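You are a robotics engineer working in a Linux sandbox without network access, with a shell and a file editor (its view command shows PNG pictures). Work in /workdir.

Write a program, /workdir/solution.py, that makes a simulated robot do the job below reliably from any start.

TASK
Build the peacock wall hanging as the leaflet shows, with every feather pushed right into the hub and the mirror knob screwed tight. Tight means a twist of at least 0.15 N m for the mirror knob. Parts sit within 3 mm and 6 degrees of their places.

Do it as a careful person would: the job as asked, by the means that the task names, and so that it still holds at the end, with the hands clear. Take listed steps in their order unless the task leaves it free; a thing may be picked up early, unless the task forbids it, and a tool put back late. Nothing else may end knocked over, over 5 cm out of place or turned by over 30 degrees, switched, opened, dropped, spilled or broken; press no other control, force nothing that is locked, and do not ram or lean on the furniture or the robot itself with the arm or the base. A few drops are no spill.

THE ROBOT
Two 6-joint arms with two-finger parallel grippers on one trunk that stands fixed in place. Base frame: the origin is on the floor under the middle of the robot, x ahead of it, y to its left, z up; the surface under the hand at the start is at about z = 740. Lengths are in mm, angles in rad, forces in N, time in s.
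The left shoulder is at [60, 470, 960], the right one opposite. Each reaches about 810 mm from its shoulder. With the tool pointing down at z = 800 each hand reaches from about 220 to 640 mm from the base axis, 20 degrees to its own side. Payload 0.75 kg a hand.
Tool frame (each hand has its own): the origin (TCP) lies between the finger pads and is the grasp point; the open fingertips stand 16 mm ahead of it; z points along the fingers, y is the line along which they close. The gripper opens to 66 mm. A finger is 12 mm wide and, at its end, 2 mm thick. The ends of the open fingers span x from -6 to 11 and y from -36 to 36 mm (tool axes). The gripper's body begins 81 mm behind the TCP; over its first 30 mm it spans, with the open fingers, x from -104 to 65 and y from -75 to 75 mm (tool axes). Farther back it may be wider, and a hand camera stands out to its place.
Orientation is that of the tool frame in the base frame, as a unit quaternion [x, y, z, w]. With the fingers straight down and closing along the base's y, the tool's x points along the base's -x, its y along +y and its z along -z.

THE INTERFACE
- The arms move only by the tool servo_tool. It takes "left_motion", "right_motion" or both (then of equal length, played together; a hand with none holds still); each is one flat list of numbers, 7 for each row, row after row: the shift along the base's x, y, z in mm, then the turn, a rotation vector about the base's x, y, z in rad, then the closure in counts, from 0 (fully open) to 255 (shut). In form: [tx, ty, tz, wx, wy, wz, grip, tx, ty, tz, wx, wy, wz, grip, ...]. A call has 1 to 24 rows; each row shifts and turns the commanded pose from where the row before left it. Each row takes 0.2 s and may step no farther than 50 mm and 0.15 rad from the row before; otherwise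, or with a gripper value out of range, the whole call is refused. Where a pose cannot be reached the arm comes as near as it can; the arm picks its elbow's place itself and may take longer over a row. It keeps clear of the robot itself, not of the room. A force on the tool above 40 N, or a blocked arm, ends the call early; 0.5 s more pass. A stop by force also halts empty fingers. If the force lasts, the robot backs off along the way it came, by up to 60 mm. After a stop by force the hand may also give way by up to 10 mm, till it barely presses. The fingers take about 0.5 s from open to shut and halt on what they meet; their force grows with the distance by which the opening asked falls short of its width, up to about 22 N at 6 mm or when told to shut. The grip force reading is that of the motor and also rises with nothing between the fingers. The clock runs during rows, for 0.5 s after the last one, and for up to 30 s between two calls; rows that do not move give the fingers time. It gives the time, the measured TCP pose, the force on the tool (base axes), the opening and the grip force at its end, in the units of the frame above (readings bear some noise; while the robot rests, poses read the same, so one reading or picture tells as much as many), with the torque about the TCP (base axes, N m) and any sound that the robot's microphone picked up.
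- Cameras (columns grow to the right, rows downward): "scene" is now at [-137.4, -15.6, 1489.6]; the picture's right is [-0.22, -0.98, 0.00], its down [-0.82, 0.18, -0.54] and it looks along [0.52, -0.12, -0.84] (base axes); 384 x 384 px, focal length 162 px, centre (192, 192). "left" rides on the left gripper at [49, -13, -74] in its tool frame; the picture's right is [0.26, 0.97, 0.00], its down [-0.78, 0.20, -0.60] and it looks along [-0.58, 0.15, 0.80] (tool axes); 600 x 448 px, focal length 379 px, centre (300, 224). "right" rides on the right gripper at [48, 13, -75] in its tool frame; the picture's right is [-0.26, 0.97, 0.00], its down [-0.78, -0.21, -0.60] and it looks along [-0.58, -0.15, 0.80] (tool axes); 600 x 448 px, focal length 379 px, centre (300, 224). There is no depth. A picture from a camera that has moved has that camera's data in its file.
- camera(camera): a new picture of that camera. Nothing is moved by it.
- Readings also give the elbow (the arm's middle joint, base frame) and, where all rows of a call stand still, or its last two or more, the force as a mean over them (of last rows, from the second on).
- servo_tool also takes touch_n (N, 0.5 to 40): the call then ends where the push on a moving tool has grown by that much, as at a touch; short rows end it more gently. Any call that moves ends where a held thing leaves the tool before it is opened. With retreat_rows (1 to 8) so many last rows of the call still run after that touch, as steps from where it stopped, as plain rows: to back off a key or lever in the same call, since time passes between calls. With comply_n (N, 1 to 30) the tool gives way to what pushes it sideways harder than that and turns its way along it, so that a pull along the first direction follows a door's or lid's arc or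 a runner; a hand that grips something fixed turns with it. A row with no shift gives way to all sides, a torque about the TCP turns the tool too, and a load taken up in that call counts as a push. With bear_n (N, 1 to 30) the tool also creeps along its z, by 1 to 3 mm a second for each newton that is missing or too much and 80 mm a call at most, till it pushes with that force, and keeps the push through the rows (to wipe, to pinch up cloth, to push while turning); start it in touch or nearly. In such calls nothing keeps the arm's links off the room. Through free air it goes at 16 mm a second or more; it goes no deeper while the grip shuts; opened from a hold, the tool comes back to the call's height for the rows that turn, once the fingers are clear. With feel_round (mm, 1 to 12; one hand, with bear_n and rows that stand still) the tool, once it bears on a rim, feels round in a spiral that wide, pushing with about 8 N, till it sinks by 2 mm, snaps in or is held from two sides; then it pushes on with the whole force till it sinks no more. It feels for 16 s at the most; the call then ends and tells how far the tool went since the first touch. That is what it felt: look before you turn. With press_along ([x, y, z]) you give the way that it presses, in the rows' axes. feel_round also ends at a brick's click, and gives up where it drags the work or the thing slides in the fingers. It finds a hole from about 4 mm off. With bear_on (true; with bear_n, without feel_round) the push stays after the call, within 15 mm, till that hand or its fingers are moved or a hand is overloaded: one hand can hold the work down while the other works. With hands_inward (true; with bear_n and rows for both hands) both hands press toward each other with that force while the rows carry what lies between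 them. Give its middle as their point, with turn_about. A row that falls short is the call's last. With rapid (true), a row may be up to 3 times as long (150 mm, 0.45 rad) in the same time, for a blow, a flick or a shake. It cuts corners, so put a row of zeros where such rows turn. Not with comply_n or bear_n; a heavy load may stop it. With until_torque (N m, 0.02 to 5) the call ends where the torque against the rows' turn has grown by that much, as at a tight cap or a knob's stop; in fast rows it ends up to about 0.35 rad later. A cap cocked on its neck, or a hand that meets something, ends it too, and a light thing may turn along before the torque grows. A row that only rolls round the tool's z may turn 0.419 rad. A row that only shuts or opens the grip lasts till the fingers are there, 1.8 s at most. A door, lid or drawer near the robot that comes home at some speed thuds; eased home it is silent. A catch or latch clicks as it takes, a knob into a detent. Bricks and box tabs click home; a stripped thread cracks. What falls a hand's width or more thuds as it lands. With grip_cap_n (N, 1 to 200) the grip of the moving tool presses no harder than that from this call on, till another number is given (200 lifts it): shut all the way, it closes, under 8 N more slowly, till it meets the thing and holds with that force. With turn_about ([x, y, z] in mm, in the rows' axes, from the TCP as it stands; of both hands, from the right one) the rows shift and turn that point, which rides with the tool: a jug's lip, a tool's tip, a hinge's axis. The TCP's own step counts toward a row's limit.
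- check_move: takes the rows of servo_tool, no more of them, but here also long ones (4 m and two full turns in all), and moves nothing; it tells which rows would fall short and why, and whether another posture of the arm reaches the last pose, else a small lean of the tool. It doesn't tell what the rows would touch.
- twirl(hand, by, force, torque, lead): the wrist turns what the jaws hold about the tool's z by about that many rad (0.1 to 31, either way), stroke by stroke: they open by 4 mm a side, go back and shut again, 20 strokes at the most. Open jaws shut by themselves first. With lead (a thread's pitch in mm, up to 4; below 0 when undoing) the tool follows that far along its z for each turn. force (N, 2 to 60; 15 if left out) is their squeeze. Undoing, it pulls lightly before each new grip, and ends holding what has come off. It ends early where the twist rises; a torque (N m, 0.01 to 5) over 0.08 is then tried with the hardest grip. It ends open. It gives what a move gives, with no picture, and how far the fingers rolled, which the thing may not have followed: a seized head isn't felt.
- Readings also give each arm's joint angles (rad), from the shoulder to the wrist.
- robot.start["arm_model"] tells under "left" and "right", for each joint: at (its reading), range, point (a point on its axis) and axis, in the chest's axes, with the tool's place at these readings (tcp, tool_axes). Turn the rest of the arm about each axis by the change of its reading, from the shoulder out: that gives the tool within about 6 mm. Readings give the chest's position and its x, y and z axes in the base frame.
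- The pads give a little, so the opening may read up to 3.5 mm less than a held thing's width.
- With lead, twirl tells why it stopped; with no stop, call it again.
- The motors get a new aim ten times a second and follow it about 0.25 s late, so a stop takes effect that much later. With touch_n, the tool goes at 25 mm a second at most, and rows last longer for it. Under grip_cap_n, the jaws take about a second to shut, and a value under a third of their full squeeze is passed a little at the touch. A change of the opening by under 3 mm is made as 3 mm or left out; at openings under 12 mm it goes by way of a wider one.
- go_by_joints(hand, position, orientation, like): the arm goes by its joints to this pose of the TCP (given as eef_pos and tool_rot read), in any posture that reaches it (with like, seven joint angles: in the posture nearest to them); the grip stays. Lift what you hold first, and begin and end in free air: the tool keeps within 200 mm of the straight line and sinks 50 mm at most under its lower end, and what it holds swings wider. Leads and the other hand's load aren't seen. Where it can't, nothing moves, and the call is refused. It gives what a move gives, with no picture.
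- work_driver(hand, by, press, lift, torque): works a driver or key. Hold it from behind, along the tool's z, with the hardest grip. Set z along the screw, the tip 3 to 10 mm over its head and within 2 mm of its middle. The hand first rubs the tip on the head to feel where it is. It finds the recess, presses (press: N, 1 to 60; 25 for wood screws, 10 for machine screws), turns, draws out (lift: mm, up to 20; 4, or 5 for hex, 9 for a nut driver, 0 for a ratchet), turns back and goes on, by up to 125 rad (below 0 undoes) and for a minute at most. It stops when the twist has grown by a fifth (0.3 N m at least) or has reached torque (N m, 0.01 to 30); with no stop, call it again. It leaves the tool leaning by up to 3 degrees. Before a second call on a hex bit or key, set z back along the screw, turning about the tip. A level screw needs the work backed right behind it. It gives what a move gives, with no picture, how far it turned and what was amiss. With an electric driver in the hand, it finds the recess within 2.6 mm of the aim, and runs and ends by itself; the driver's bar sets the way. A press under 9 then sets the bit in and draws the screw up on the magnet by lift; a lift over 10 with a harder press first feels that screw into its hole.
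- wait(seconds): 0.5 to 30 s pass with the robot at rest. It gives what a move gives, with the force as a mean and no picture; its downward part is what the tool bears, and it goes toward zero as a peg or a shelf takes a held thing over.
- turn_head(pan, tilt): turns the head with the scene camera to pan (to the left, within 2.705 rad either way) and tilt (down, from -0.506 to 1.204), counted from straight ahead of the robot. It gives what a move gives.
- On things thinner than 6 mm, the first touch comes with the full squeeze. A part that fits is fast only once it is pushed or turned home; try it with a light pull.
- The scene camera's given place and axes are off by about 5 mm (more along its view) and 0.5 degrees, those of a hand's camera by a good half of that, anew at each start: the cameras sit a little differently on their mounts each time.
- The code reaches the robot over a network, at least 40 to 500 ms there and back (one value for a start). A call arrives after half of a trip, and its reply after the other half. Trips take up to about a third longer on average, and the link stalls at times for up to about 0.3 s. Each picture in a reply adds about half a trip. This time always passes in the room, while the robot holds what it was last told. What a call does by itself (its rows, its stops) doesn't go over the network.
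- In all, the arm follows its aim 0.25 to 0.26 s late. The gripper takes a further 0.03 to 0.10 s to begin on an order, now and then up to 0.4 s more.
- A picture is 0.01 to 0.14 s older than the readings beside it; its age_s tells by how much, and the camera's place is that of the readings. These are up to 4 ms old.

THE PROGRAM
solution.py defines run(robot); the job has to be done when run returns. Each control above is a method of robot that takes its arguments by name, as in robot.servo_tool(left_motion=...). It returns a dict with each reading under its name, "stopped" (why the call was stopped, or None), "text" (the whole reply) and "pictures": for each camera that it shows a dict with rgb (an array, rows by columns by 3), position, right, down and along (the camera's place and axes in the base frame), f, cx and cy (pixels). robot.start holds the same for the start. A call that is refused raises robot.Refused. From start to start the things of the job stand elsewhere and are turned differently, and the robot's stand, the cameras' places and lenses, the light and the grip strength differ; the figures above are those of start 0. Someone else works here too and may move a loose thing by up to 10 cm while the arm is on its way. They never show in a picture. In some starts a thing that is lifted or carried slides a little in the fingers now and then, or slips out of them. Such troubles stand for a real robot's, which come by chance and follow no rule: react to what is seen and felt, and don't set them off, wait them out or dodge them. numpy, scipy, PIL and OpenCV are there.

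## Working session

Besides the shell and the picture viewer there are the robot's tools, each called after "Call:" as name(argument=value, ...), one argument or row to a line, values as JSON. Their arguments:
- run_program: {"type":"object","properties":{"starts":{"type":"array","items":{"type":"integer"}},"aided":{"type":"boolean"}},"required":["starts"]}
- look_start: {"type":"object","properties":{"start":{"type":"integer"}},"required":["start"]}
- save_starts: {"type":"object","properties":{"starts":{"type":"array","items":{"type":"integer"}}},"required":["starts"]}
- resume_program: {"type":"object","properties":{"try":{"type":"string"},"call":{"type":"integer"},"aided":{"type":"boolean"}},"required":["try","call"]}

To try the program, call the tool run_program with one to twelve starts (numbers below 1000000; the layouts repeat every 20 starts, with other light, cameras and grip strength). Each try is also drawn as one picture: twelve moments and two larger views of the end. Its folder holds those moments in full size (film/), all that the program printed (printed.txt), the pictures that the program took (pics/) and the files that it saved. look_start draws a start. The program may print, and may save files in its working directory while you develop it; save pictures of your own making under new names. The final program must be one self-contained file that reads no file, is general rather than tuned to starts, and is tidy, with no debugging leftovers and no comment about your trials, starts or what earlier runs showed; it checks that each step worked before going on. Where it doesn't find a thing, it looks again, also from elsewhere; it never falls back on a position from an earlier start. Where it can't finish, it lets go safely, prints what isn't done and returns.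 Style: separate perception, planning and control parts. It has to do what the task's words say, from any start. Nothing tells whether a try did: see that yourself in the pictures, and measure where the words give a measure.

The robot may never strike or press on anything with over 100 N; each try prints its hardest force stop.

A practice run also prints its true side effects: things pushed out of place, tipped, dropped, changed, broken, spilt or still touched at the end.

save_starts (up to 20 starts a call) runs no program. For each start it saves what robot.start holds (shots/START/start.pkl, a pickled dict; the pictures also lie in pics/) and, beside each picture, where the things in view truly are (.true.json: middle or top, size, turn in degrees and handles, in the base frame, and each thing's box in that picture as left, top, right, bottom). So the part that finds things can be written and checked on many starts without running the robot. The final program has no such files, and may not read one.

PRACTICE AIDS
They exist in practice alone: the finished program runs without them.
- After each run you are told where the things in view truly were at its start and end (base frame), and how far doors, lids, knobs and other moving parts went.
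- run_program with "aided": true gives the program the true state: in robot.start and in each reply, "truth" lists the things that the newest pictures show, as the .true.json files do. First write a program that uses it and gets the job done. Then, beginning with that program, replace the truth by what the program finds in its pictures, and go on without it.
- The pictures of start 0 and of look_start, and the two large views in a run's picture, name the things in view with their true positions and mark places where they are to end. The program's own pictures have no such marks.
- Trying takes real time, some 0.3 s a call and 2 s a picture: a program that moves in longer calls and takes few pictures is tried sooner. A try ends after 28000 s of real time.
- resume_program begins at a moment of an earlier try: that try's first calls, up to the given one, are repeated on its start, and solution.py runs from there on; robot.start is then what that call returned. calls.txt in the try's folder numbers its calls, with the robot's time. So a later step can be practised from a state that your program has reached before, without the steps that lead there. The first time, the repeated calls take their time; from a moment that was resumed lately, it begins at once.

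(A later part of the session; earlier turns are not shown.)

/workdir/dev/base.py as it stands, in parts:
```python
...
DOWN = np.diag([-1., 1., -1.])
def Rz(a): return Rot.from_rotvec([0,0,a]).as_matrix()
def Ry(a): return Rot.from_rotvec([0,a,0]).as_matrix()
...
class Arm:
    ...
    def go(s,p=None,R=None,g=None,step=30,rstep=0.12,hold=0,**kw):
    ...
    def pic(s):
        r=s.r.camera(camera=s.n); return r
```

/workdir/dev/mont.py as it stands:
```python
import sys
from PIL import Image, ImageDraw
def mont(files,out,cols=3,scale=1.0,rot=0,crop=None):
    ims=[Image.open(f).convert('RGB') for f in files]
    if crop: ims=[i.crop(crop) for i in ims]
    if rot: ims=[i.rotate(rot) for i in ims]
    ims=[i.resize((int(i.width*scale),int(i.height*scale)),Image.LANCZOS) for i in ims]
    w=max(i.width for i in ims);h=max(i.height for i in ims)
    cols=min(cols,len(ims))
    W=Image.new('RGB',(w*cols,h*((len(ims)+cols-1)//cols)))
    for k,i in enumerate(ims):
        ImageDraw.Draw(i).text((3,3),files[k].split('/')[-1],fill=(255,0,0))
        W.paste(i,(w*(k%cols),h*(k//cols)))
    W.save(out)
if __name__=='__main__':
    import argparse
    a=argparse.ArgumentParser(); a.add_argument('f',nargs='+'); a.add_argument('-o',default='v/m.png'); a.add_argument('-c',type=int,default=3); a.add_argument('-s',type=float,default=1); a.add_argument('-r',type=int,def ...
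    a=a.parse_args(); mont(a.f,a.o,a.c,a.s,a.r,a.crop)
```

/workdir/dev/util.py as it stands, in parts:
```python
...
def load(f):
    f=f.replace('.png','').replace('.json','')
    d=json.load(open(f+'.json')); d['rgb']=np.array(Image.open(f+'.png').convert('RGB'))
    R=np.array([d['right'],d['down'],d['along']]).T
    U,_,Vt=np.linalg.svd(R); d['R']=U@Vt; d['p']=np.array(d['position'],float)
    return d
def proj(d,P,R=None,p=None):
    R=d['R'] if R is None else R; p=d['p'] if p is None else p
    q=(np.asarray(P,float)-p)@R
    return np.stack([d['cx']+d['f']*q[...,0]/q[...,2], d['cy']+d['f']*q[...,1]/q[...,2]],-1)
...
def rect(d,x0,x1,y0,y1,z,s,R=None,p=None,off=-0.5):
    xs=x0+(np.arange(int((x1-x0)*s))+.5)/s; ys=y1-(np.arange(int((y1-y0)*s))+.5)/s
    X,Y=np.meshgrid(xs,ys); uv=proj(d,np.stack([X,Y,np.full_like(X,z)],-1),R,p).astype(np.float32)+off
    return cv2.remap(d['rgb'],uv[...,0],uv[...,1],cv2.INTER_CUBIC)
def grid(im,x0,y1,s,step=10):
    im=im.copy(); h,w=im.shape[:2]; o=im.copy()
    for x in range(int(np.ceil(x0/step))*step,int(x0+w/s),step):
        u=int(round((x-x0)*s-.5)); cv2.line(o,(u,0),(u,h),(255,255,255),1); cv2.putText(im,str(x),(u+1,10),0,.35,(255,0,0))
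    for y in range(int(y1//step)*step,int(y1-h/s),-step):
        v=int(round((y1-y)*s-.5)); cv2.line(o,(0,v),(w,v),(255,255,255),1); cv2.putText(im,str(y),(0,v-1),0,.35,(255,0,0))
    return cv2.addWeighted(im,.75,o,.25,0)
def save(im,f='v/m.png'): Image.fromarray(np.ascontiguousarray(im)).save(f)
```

View /workdir/v/m.png

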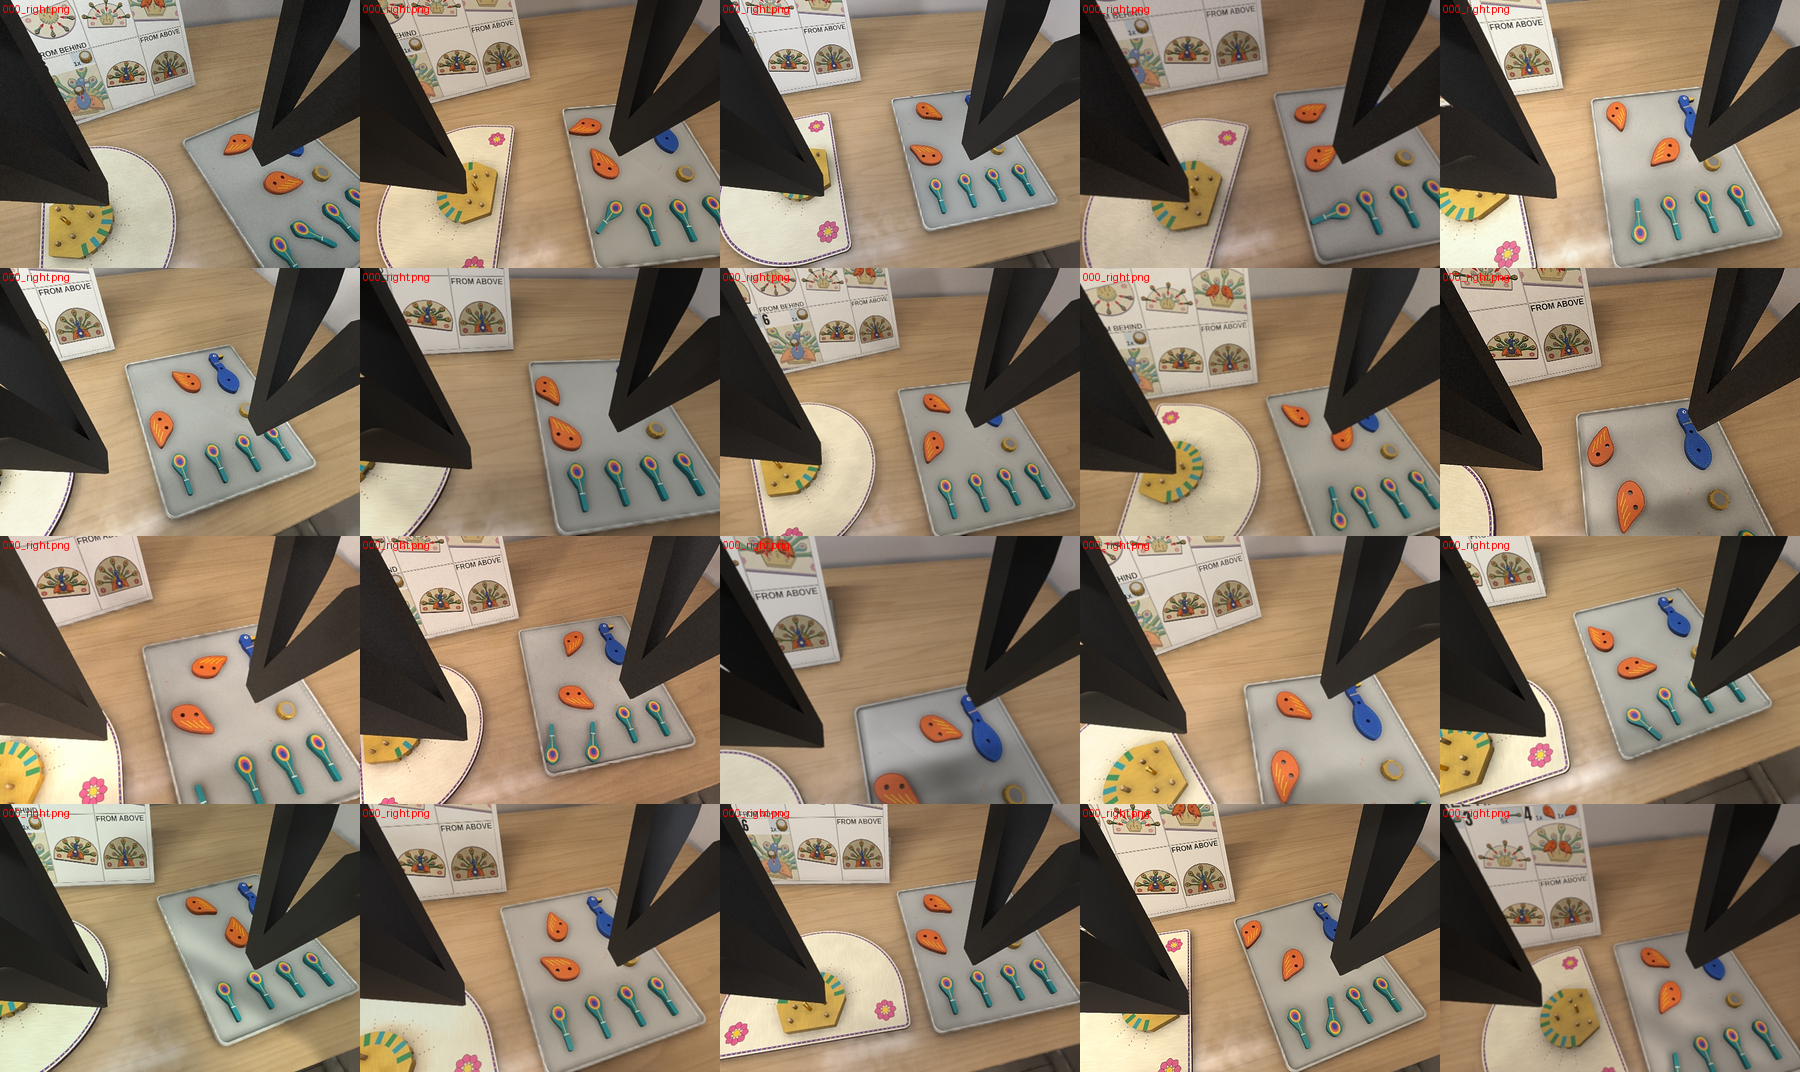

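```bash
cd /workdir; time python3 dev/ba_board.py
```

```text
351 [-4.28  6.04 -8.1 ] [-1.32 -2.22  0.84]
211 [-3.72  4.43 -7.72] [-1.27 -2.21  1.73]
234 [-0.37  4.24 -5.18] [-1.02 -2.05  2.47]
265 [ 1.25  5.87 -3.74] [-1.1  -2.26  2.53]
231 [ 0.45  8.83 -2.07] [-1.1  -2.5   2.47]
211 [-3.59  3.96 -4.33] [-0.57 -2.03  2.43]
189 [-5.2   5.15 -3.07] [-0.29 -2.13  2.39]
258 [-5.47 -4.34  2.27] [-0.13 -3.13 -0.72]
181 [-5.64 -1.25  2.43] [ 0.28 -3.42 -0.4 ]
157 [-5.54 -0.18  1.52] [ 0.16 -3.49 -0.12]
86 [-8.5  -1.4   2.84] [-0.66 -3.22 -1.18]
{'H': 14.65, 'Rh': 51.7, 'Ri': 36.04, 'sw': 3.43, 'bx': 35.64, 'by': -39.85, 'd0': 56.98, 'dd': 5.99, 'Rb': 144.13, 'yb': -54.32, 'fx': 111.73, 'fy': -25.74, 'fr': 4.68, 'a0': 10.0, 'da': 19.99, 'cy': 0.0, 'cx': 51.77, 'Hs': 11.0, 'ms': 4.5, 'ye': -58.13} 0.09956364392441536
{'H': 14.64, 'Rh': 51.7, 'Ri': 36.04, 'sw': 3.43, 'bx': 35.79, 'by': -39.8, 'd0': 56.98, 'dd': 5.99, 'Rb': 144.12, 'yb': -54.34, 'fx': 111.73, 'fy': -25.9, 'fr': 4.84, 'a0': 10.0, 'da': 19.99, 'cy': 0.0, 'cx': 51.8, 'Hs': 11.0, 'ms': 4.5, 'ye': -58.15} 0.09835094152638266
{'H': 14.63, 'Rh': 51.71, 'Ri': 36.05, 'sw': 3.43, 'bx': 35.79, 'by': -39.8, 'd0': 56.98, 'dd': 5.99, 'Rb': 144.13, 'yb': -54.34, 'fx': 111.75, 'fy': -25.91, 'fr': 4.84, 'a0': 10.0, 'da': 19.99, 'cy': 0.0, 'cx': 51.8, 'Hs': 11.0, 'ms': 4.5, 'ye': -58.15} 0.09761946693187235
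{'H': 14.63, 'Rh': 51.71, 'Ri': 36.05, 'sw': 3.43, 'bx': 35.79, 'by': -39.8, 'd0': 56.98, 'dd': 5.99, 'Rb': 144.13, 'yb': -54.34, 'fx': 111.75, 'fy': -25.91, 'fr': 4.84, 'a0': 10.0, 'da': 19.99, 'cy': 0.0, 'cx': 51.8, 'Hs': 11.0, 'ms': 4.5, 'ye': -58.15} 0.09754707788900126
394 0.08575505861904559 [-4.18  6.21 -8.15] [-1.36 -2.2   0.83]
238 0.09478900790786349 [-3.69  5.13 -8.02] [-1.54 -2.21  1.73]
268 0.08826896228244427 [-0.55  4.41 -5.3 ] [-1.08 -2.09  2.44]
291 0.09463727731267597 [ 1.03  5.78 -3.96] [-1.06 -2.31  2.47]
246 0.09629598612669074 [ 0.49  8.42 -2.87] [-0.88 -2.51  2.46]
252 0.10874947811493804 [-3.45  4.61 -4.78] [-0.83 -1.99  2.39]
221 0.11244983916166959 [-5.12  5.74 -3.73] [-0.56 -2.11  2.38]
283 0.11040288370834374 [-5.24 -4.39  1.73] [-0.19 -3.12 -0.77]
190 0.1300701995848586 [-5.27 -1.81  2.28] [ 0.39 -3.31 -0.49]
180 0.12109948171162113 [-4.7  -1.7   1.42] [ 0.48 -3.2  -0.44]
136 0.14740940181406892 [-7.82 -1.6   3.29] [-0.5  -2.88 -1.28]
real	0m17.668s
user	0m20.237s
sys	0m0.314s
```

```bash
cd /workdir; cat > dev/t1.py <<'EOF'
from edge0 import *
import pickle
names,poses,g=pickle.load(open('dev/board_ba.pkl','rb'))
D={n:(load('runs/004_start0/pics/'+n),)+tuple(p) for n,p in zip(names,poses)}
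def vplane(n,o,e,s0,s1,z0,z1,s):
    d,R,p=D[n]; a=s0+(np.arange(int((s1-s0)*s))+.5)/s; z=z1-(np.arange(int((z1-z0)*s))+.5)/s
    A,Z=np.meshgrid(a,z); P=np.array(o)+A[...,None]*np.array(e)+Z[...,None]*np.array([0,0,1.])
    uv=proj(d,P,R,p).astype(np.float32)-.5
    return cv2.remap(d['rgb'],uv[...,0],uv[...,1],cv2.INTER_CUBIC)
ims=[]
for n in('023_right','030_right','036_right'):
    d,R,p=D[n]; ims.append(grid(rect(d,-40,40,-42,28,14.65,7.5,R,p),-40,28,7.5,5))
top=np.hstack(ims)
print(D['046_left'][2],D['049_left'][2])
a=grid(vplane('046_left',(0,51.7,0),(-1,0,0),-15,15,-5,20,20),-15,20,20,2)
b=grid(vplane('046_left',(0,19,0),(-1,0,0),-15,15,10,35,20),-15,35,20,2)
c=grid(vplane('049_left',(0,-16,0),(-.75,-.66,0),-25,25,10,51.7,12),-25,51.7,12,2)
save(np.vstack([top,np.hstack([a,b,c[:500]])]))
EOF
python3 dev/t1.py
```

```text
[ 17.35 164.65  69.82] [-92.24 161.15  62.89]
```

View /workdir/v/m.png

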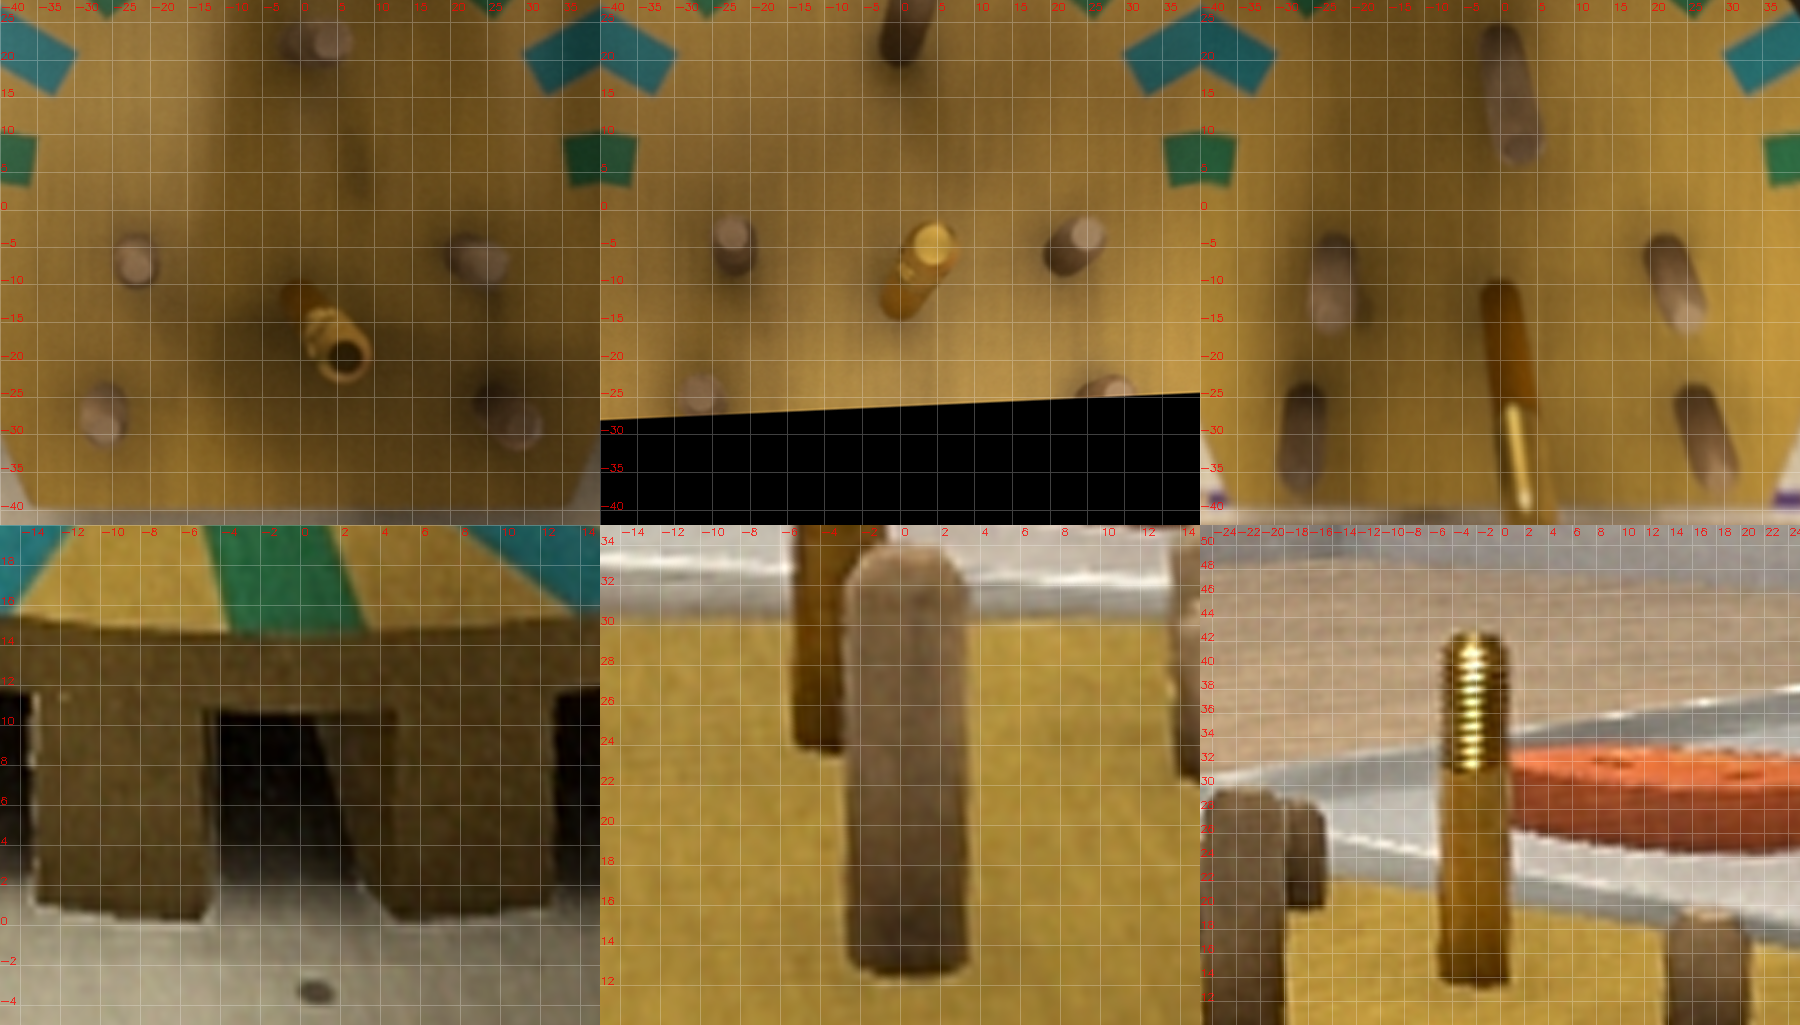

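```bash
cd /workdir; cat > dev/e4.py <<'EOF'
def run(robot):
    L=Arm(robot,'left'); R=Arm(robot,'right')
    def views(A,c,vs,D=150):
        ax=np.array([-.58,.15 if A.n=='left' else -.15,.8])
        for yaw,tilt in vs:
            Rt=Rz(yaw+(.26 if A.n=='right' else -.26))@Ry(tilt)@DOWN
            p=np.array(c)-(D-89.6)*(Rt@ax)+[0,0,5]
            A.go(p,Rt,rstep=.145); A.pic()
    L.go([300,300,1000],DOWN)
    R.go([330,-330,900])
    V=[(0,.6),(0,0),(1.5,0.1),(-1.5,0.1)]
    views(R,(300,-378,755),V)
    views(R,(411,-301,755),V)
    views(R,(499,-303,755),V)
    views(R,(477,-417,755),V,175)
    views(R,(374,-416,755),[(0,0),(0,-.45)],140)
    R.go([330,-400,900],DOWN)
    views(L,(368,246,755),[(-1.5,.6),(-1.5,0),(0,0),(1.5,0.)],170)
    L.go([300,300,1000],DOWN)
    L.go([300,300,1000],DOWN,g=128,hold=3); L.pic()
    L.go([300,300,1000],DOWN,g=220,hold=3); L.pic()
    L.go([300,300,1000],DOWN,g=255,hold=3); L.pic()
EOF
cat dev/base.py dev/e4.py > solution.py
```

```text
(no output)
```

Call:
run_program(
  starts=[0],
  aided=true,
)

```text
start 0: the program ran to its end; ended at 82 s after 54 calls; force stops 0; side effects: none; picture: runs/007_start0/film.png
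truly, at the start (base frame, mm): peacock board middle [408.0, -76.0, 766.0], turned 9.0 degrees; long feather middle [252.0, 247.0, 750.0], turned -91.0 degrees; short feather middle [286.0, -267.0, 750.0], turned 167.0 degrees; long feather middle [310.0, 247.0, 750.0], turned -91.0 degrees; short feather middle [300.0, -322.0, 750.0], turned 0.0 degrees; long feather middle [368.0, 246.0, 750.0], turned -91.0 degrees; short feather middle [300.0, -378.0, 750.0], turned 0.0 degrees; long feather middle [426.0, 245.0, 750.0], turned -91.0 degrees; short feather middle [300.0, -434.0, 750.0], turned 0.0 degrees; long feather middle [645.0, 282.0, 745.0], turned -51.0 degrees; peacock wing middle [411.0, -301.0, 750.0], turned -90.0 degrees; peacock wing middle [499.0, -303.0, 750.0], turned -90.0 degrees; peacock body middle [477.0, -417.0, 750.0], turned -90.0 degrees; mirror knob middle [374.0, -416.0, 752.0], turned -90.0 degrees; long feather tray middle [368.0, 246.0, 746.0], turned -91.0 degrees; peacock piece tray middle [400.0, -350.0, 746.0], turned -90.0 degrees
truly, at the end (base frame, mm): peacock board middle [408.0, -76.0, 766.0], turned 9.0 degrees; long feather middle [252.0, 247.0, 750.0], turned -91.0 degrees; long feather middle [310.0, 247.0, 750.0], turned -91.0 degrees; short feather middle [300.0, -322.0, 750.0], turned 0.0 degrees; long feather middle [368.0, 246.0, 750.0], turned -91.0 degrees; short feather middle [300.0, -378.0, 750.0], turned 0.0 degrees; long feather middle [426.0, 245.0, 750.0], turned -91.0 degrees; short feather middle [300.0, -434.0, 750.0], turned 0.0 degrees; long feather middle [645.0, 282.0, 745.0], turned -51.0 degrees; peacock wing middle [411.0, -301.0, 750.0], turned -90.0 degrees; peacock wing middle [499.0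, -303.0, 750.0], turned -90.0 degrees; peacock body middle [465.0, -367.0, 750.0], turned -88.0 degrees; mirror knob middle [374.0, -416.0, 752.0], turned -90.0 degrees; peacock piece tray middle [400.0, -350.0, 746.0], turned -90.0 degrees; long feather tray middle [368.0, 246.0, 746.0], turned -91.0 degrees
.0 q [0.386, 0.642, 0.0, 1.51, 0.103, 1.011, 1.571] t 42.4 []
right cmd [ 471.48 -405.21  844.35] err [-3.98  2.91 -1.35] [ 0.74  0.32 -0.7 ] F [-7.6, -0.3, 0.8] w 66.0 q [0.178, 0.777, 0.0, 1.22, -0.028, 1.745, -0.07] t 45.4 []
right cmd [ 425.84 -417.35  828.32] err [-3.74  1.25 -3.92] [0.6  1.58 0.05] F [5.6, 1.7, -2.1] w 66.0 q [0.14, 0.318, 0.0, 1.995, 0.019, 0.859, -0.134] t 47.3 []
right cmd [ 472.41 -461.12  832.92] err [-6.61  4.02 -0.72] [ 0.64  2.21 -0.47] F [-5.3, 0.0, 0.8] w 66.0 q [0.073, 0.401, 0.0, 1.82, -0.106, 0.948, -1.618] t 50.4 []
right cmd [ 475.32 -372.68  832.92] err [-5.52 -1.92 -7.02] [-0.82  0.62  0.24] F [6.4, 0.7, -2.9] w 66.0 q [0.187, 0.456, 0.0, 1.754, 0.106, 0.965, 1.361] t 55.5 []
right cmd [ 343.81 -416.21  800.32] err [-4.81  1.71 -0.12] [ 0.82  0.8  -0.53] F [5.3, 0.5, -3.0] w 66.0 q [0.185, 0.182, 0.0, 2.34, 0.028, 0.63, -0.089] t 58.5 []
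right cmd [ 329.67 -419.97  783.59] err [-1.77  2.47  4.71] [-0.7   6.04  0.71] F [4.3, 2.0, -2.2] w 66.0 q [0.154, 0.099, 0.0, 2.641, 0.738, 0.082, -0.843] t 60.3 []
right cmd [ 330. -400.  900.] err [  -5.4  -18.5 -110.6] [  3.58 -18.69  14.08] F [1.3, -0.1, -3.0] w 66.0 q [0.154, 0.089, 0.0, 2.642, 0.553, 0.098, -0.637] t 61.4 []
left cmd [356.56 250.4  839.42] err [-3.66  5.6   4.48] [0.15 1.89 1.4 ] F [-4.3, 5.3, 1.4] w 66.0 q [0.86, 0.494, 0.0, 1.749, -0.438, 1.354, -0.688] t 64.7 []
left cmd [364.93 294.07 824.32] err [-1.13  2.53  0.08] [ 0.55  2.39 -0.28] F [5.8, -2.3, -2.3] w 66.0 q [0.513, 0.284, 0.0, 2.049, 0.016, 0.85, -1.265] t 66.6 []
left cmd [319.83 246.33 824.32] err [-0.53  3.27  0.58] [-0.51  0.53 -0.28] F [5.2, -3.4, -2.3] w 66.0 q [0.698, 0.241, 0.0, 2.117, 0.017, 0.787, 0.419] t 69.6 []
left cmd [364.26 197.98 824.32] err [-3.96  5.92  1.68] [ 0.77 -0.29 -0.17] F [-4.9, 4.4, 1.7] w 66.0 q [0.731, 0.391, 0.0, 1.861, -0.017, 0.895, 1.979] t 72.7 []
left cmd [ 300.  300. 1000.] err [-2.5  1.3 -1.1] [-0.11  0.92  0.11] F [-0.9, 0.2, -3.8] w 66.0 q [0.609, -0.192, 0.0, 1.99, 0.01, 1.356, 0.607] t 76.0 []
left cmd [ 300.  300. 1000.] err [-2.2  1.4  0. ] [-0.23  0.57  0.  ] F [-0.5, -0.1, -3.1] w 33.0 q [0.609, -0.195, 0.0, 1.988, 0.01, 1.356, 0.606] t 77.7 []
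left cmd [ 300.  300. 1000.] err [-2.1  1.5  0.4] [-0.23  0.57  0.  ] F [-2.3, 0.7, -3.6] w 9.9 q [0.609, -0.195, 0.0, 1.986, 0.01, 1.358, 0.606] t 79.5 []
left cmd [ 300.  300. 1000.] err [-2.1  1.8  0.8] [-0.23  0.57  0.  ] F [-1.1, 0.8, -1.2] w 0.0 q [0.609, -0.195, 0.0, 1.986, 0.009, 1.36, 0.606] t 81.4 []
```

```bash
cd /workdir; ls runs/007*/pics/*.png | xargs -n1 basename | tr '\n' ' '; F=(runs/007_start0/pics/*right.png); G=(runs/007_start0/pics/*left.png); python3 dev/mont.py ${F[@]:1:18} ${G[@]:1:7} -c 5 -s 0.6 -o v/m.png
```

```text
000_left.png 000_right.png 000_scene.png 005_right.png 007_right.png 009_right.png 012_right.png 015_right.png 017_right.png 020_right.png 023_right.png 025_right.png 027_right.png 030_right.png 033_right.png 035_right.png 037_right.png 040_right.png 043_right.png 045_right.png 047_right.png 051_left.png 054_left.png 056_left.png 059_left.png 062_left.png 065_left.png 067_left.png 
```

View /workdir/v/m.png

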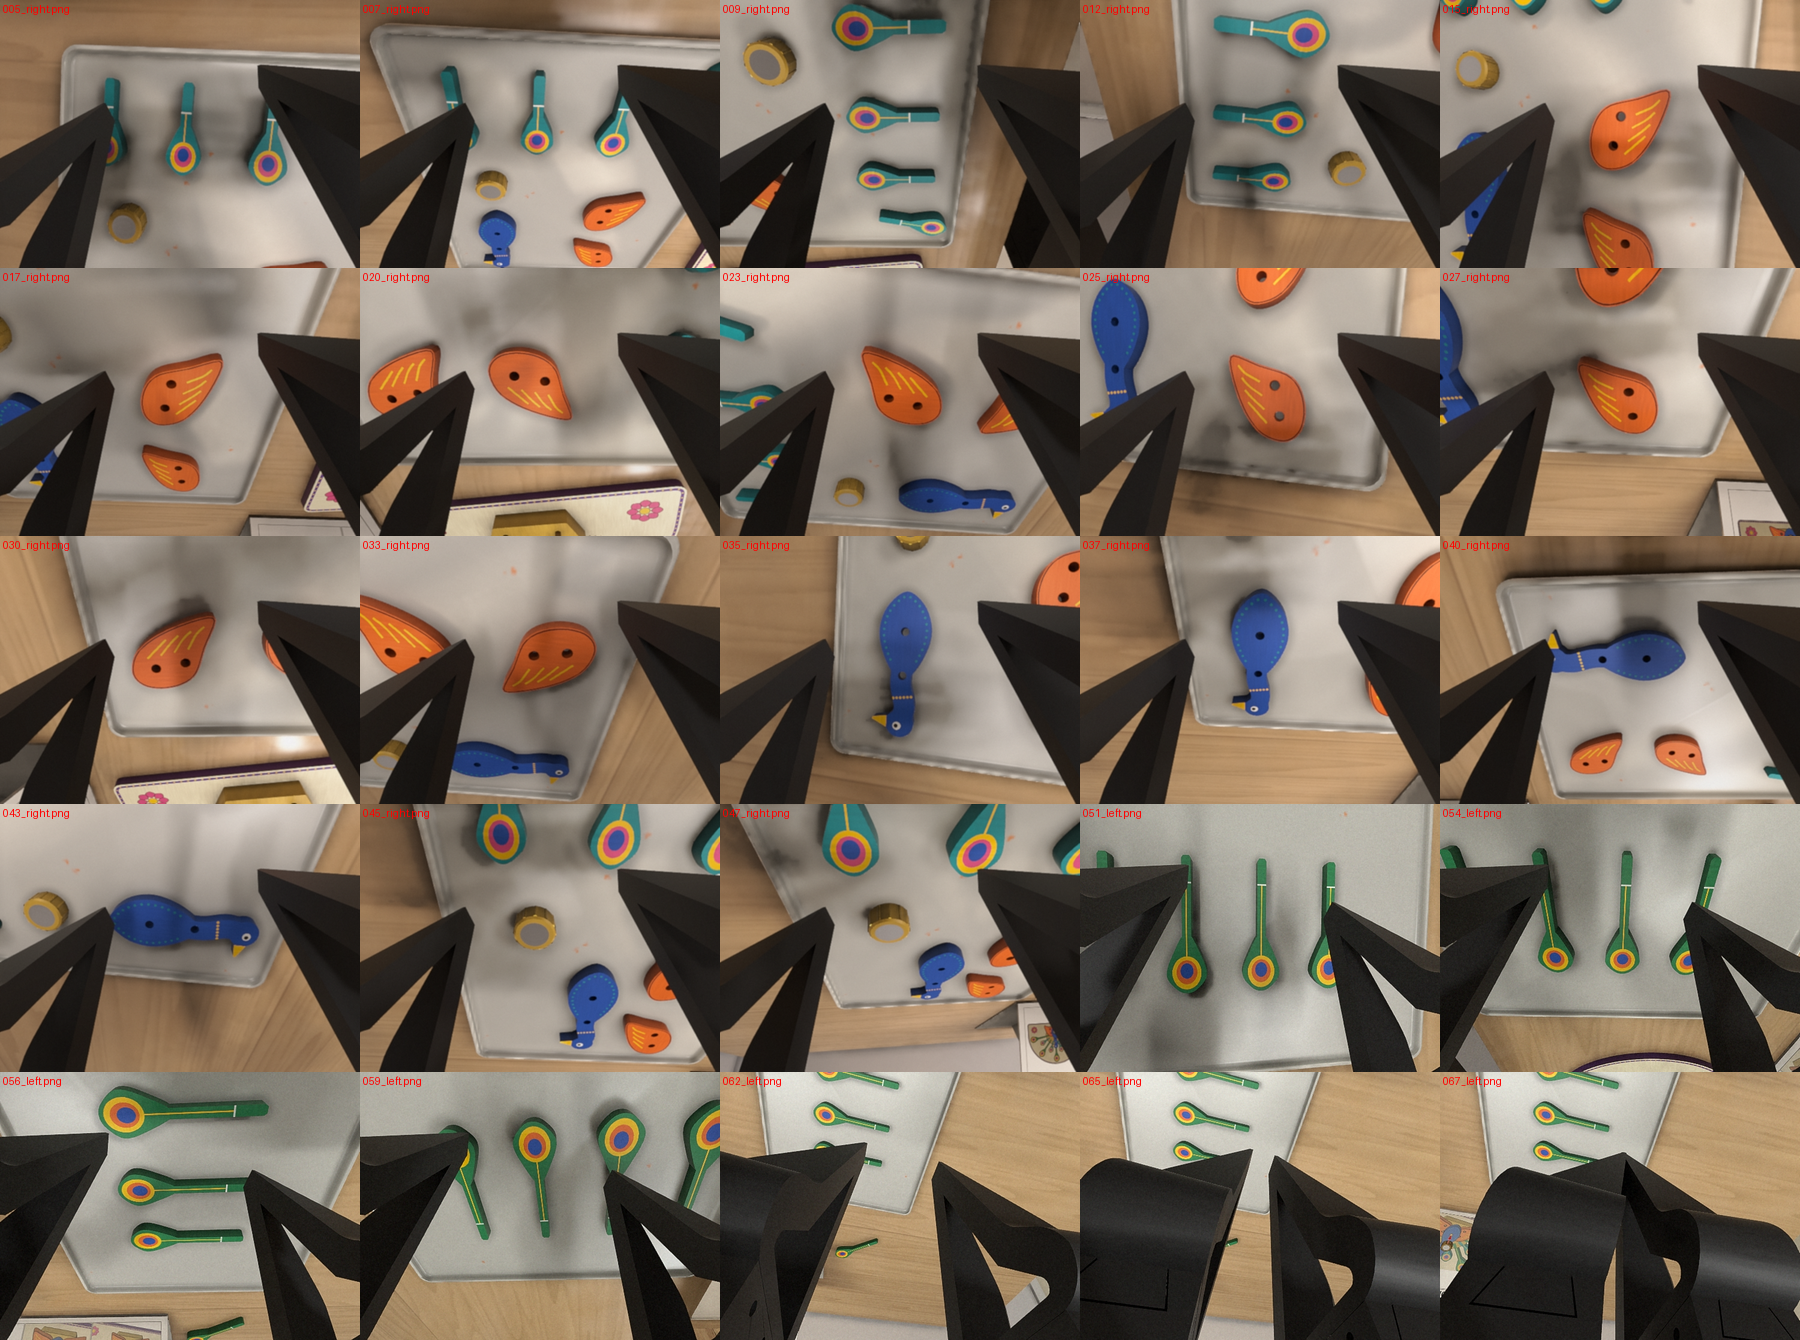

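```bash
cd /workdir; cat > dev/t2.py <<'EOF'
from edge0 import *
def fr(n,c,yaw):
    d=load('runs/007_start0/pics/'+n); Rb=Rot.from_rotvec([0,0,np.radians(yaw)]).as_matrix()
    dR=Rot.from_rotvec(np.radians([-1,-1.8,1.5] if 'right' in n else [0,-2,-.5])).as_matrix()
    p=d['p']+([-2,3,-4] if 'right' in n else [-3,-2,1])
    return d,Rb.T@dR@d['R'],Rb.T@(p-np.array(c))
s=8
def R_(n,c,yaw,x,y):
    d,R,p=fr(n,c,yaw); return grid(rect(d,-x,x,-y,y,0,s,R,p),-x,y,s,10)
a=np.hstack([R_('005_right',(300,-378,755),0,47,25),R_('051_left',(368,246,755),-91,66,25)])
b=np.hstack([R_('015_right',(411,-301,755),-90,40,40),R_('025_right',(499,-303,755),-90,40,40),R_('035_right',(477,-417,755),0,66,40)])
save(np.vstack([a,b[:,:a.shape[1]]]) if b.shape[1]<=a.shape[1] else np.vstack([np.pad(a,((0,0),(0,b.shape[1]-a.shape[1]),(0,0))),b]))
EOF
python3 dev/t2.py
```

```text
(no output)
```

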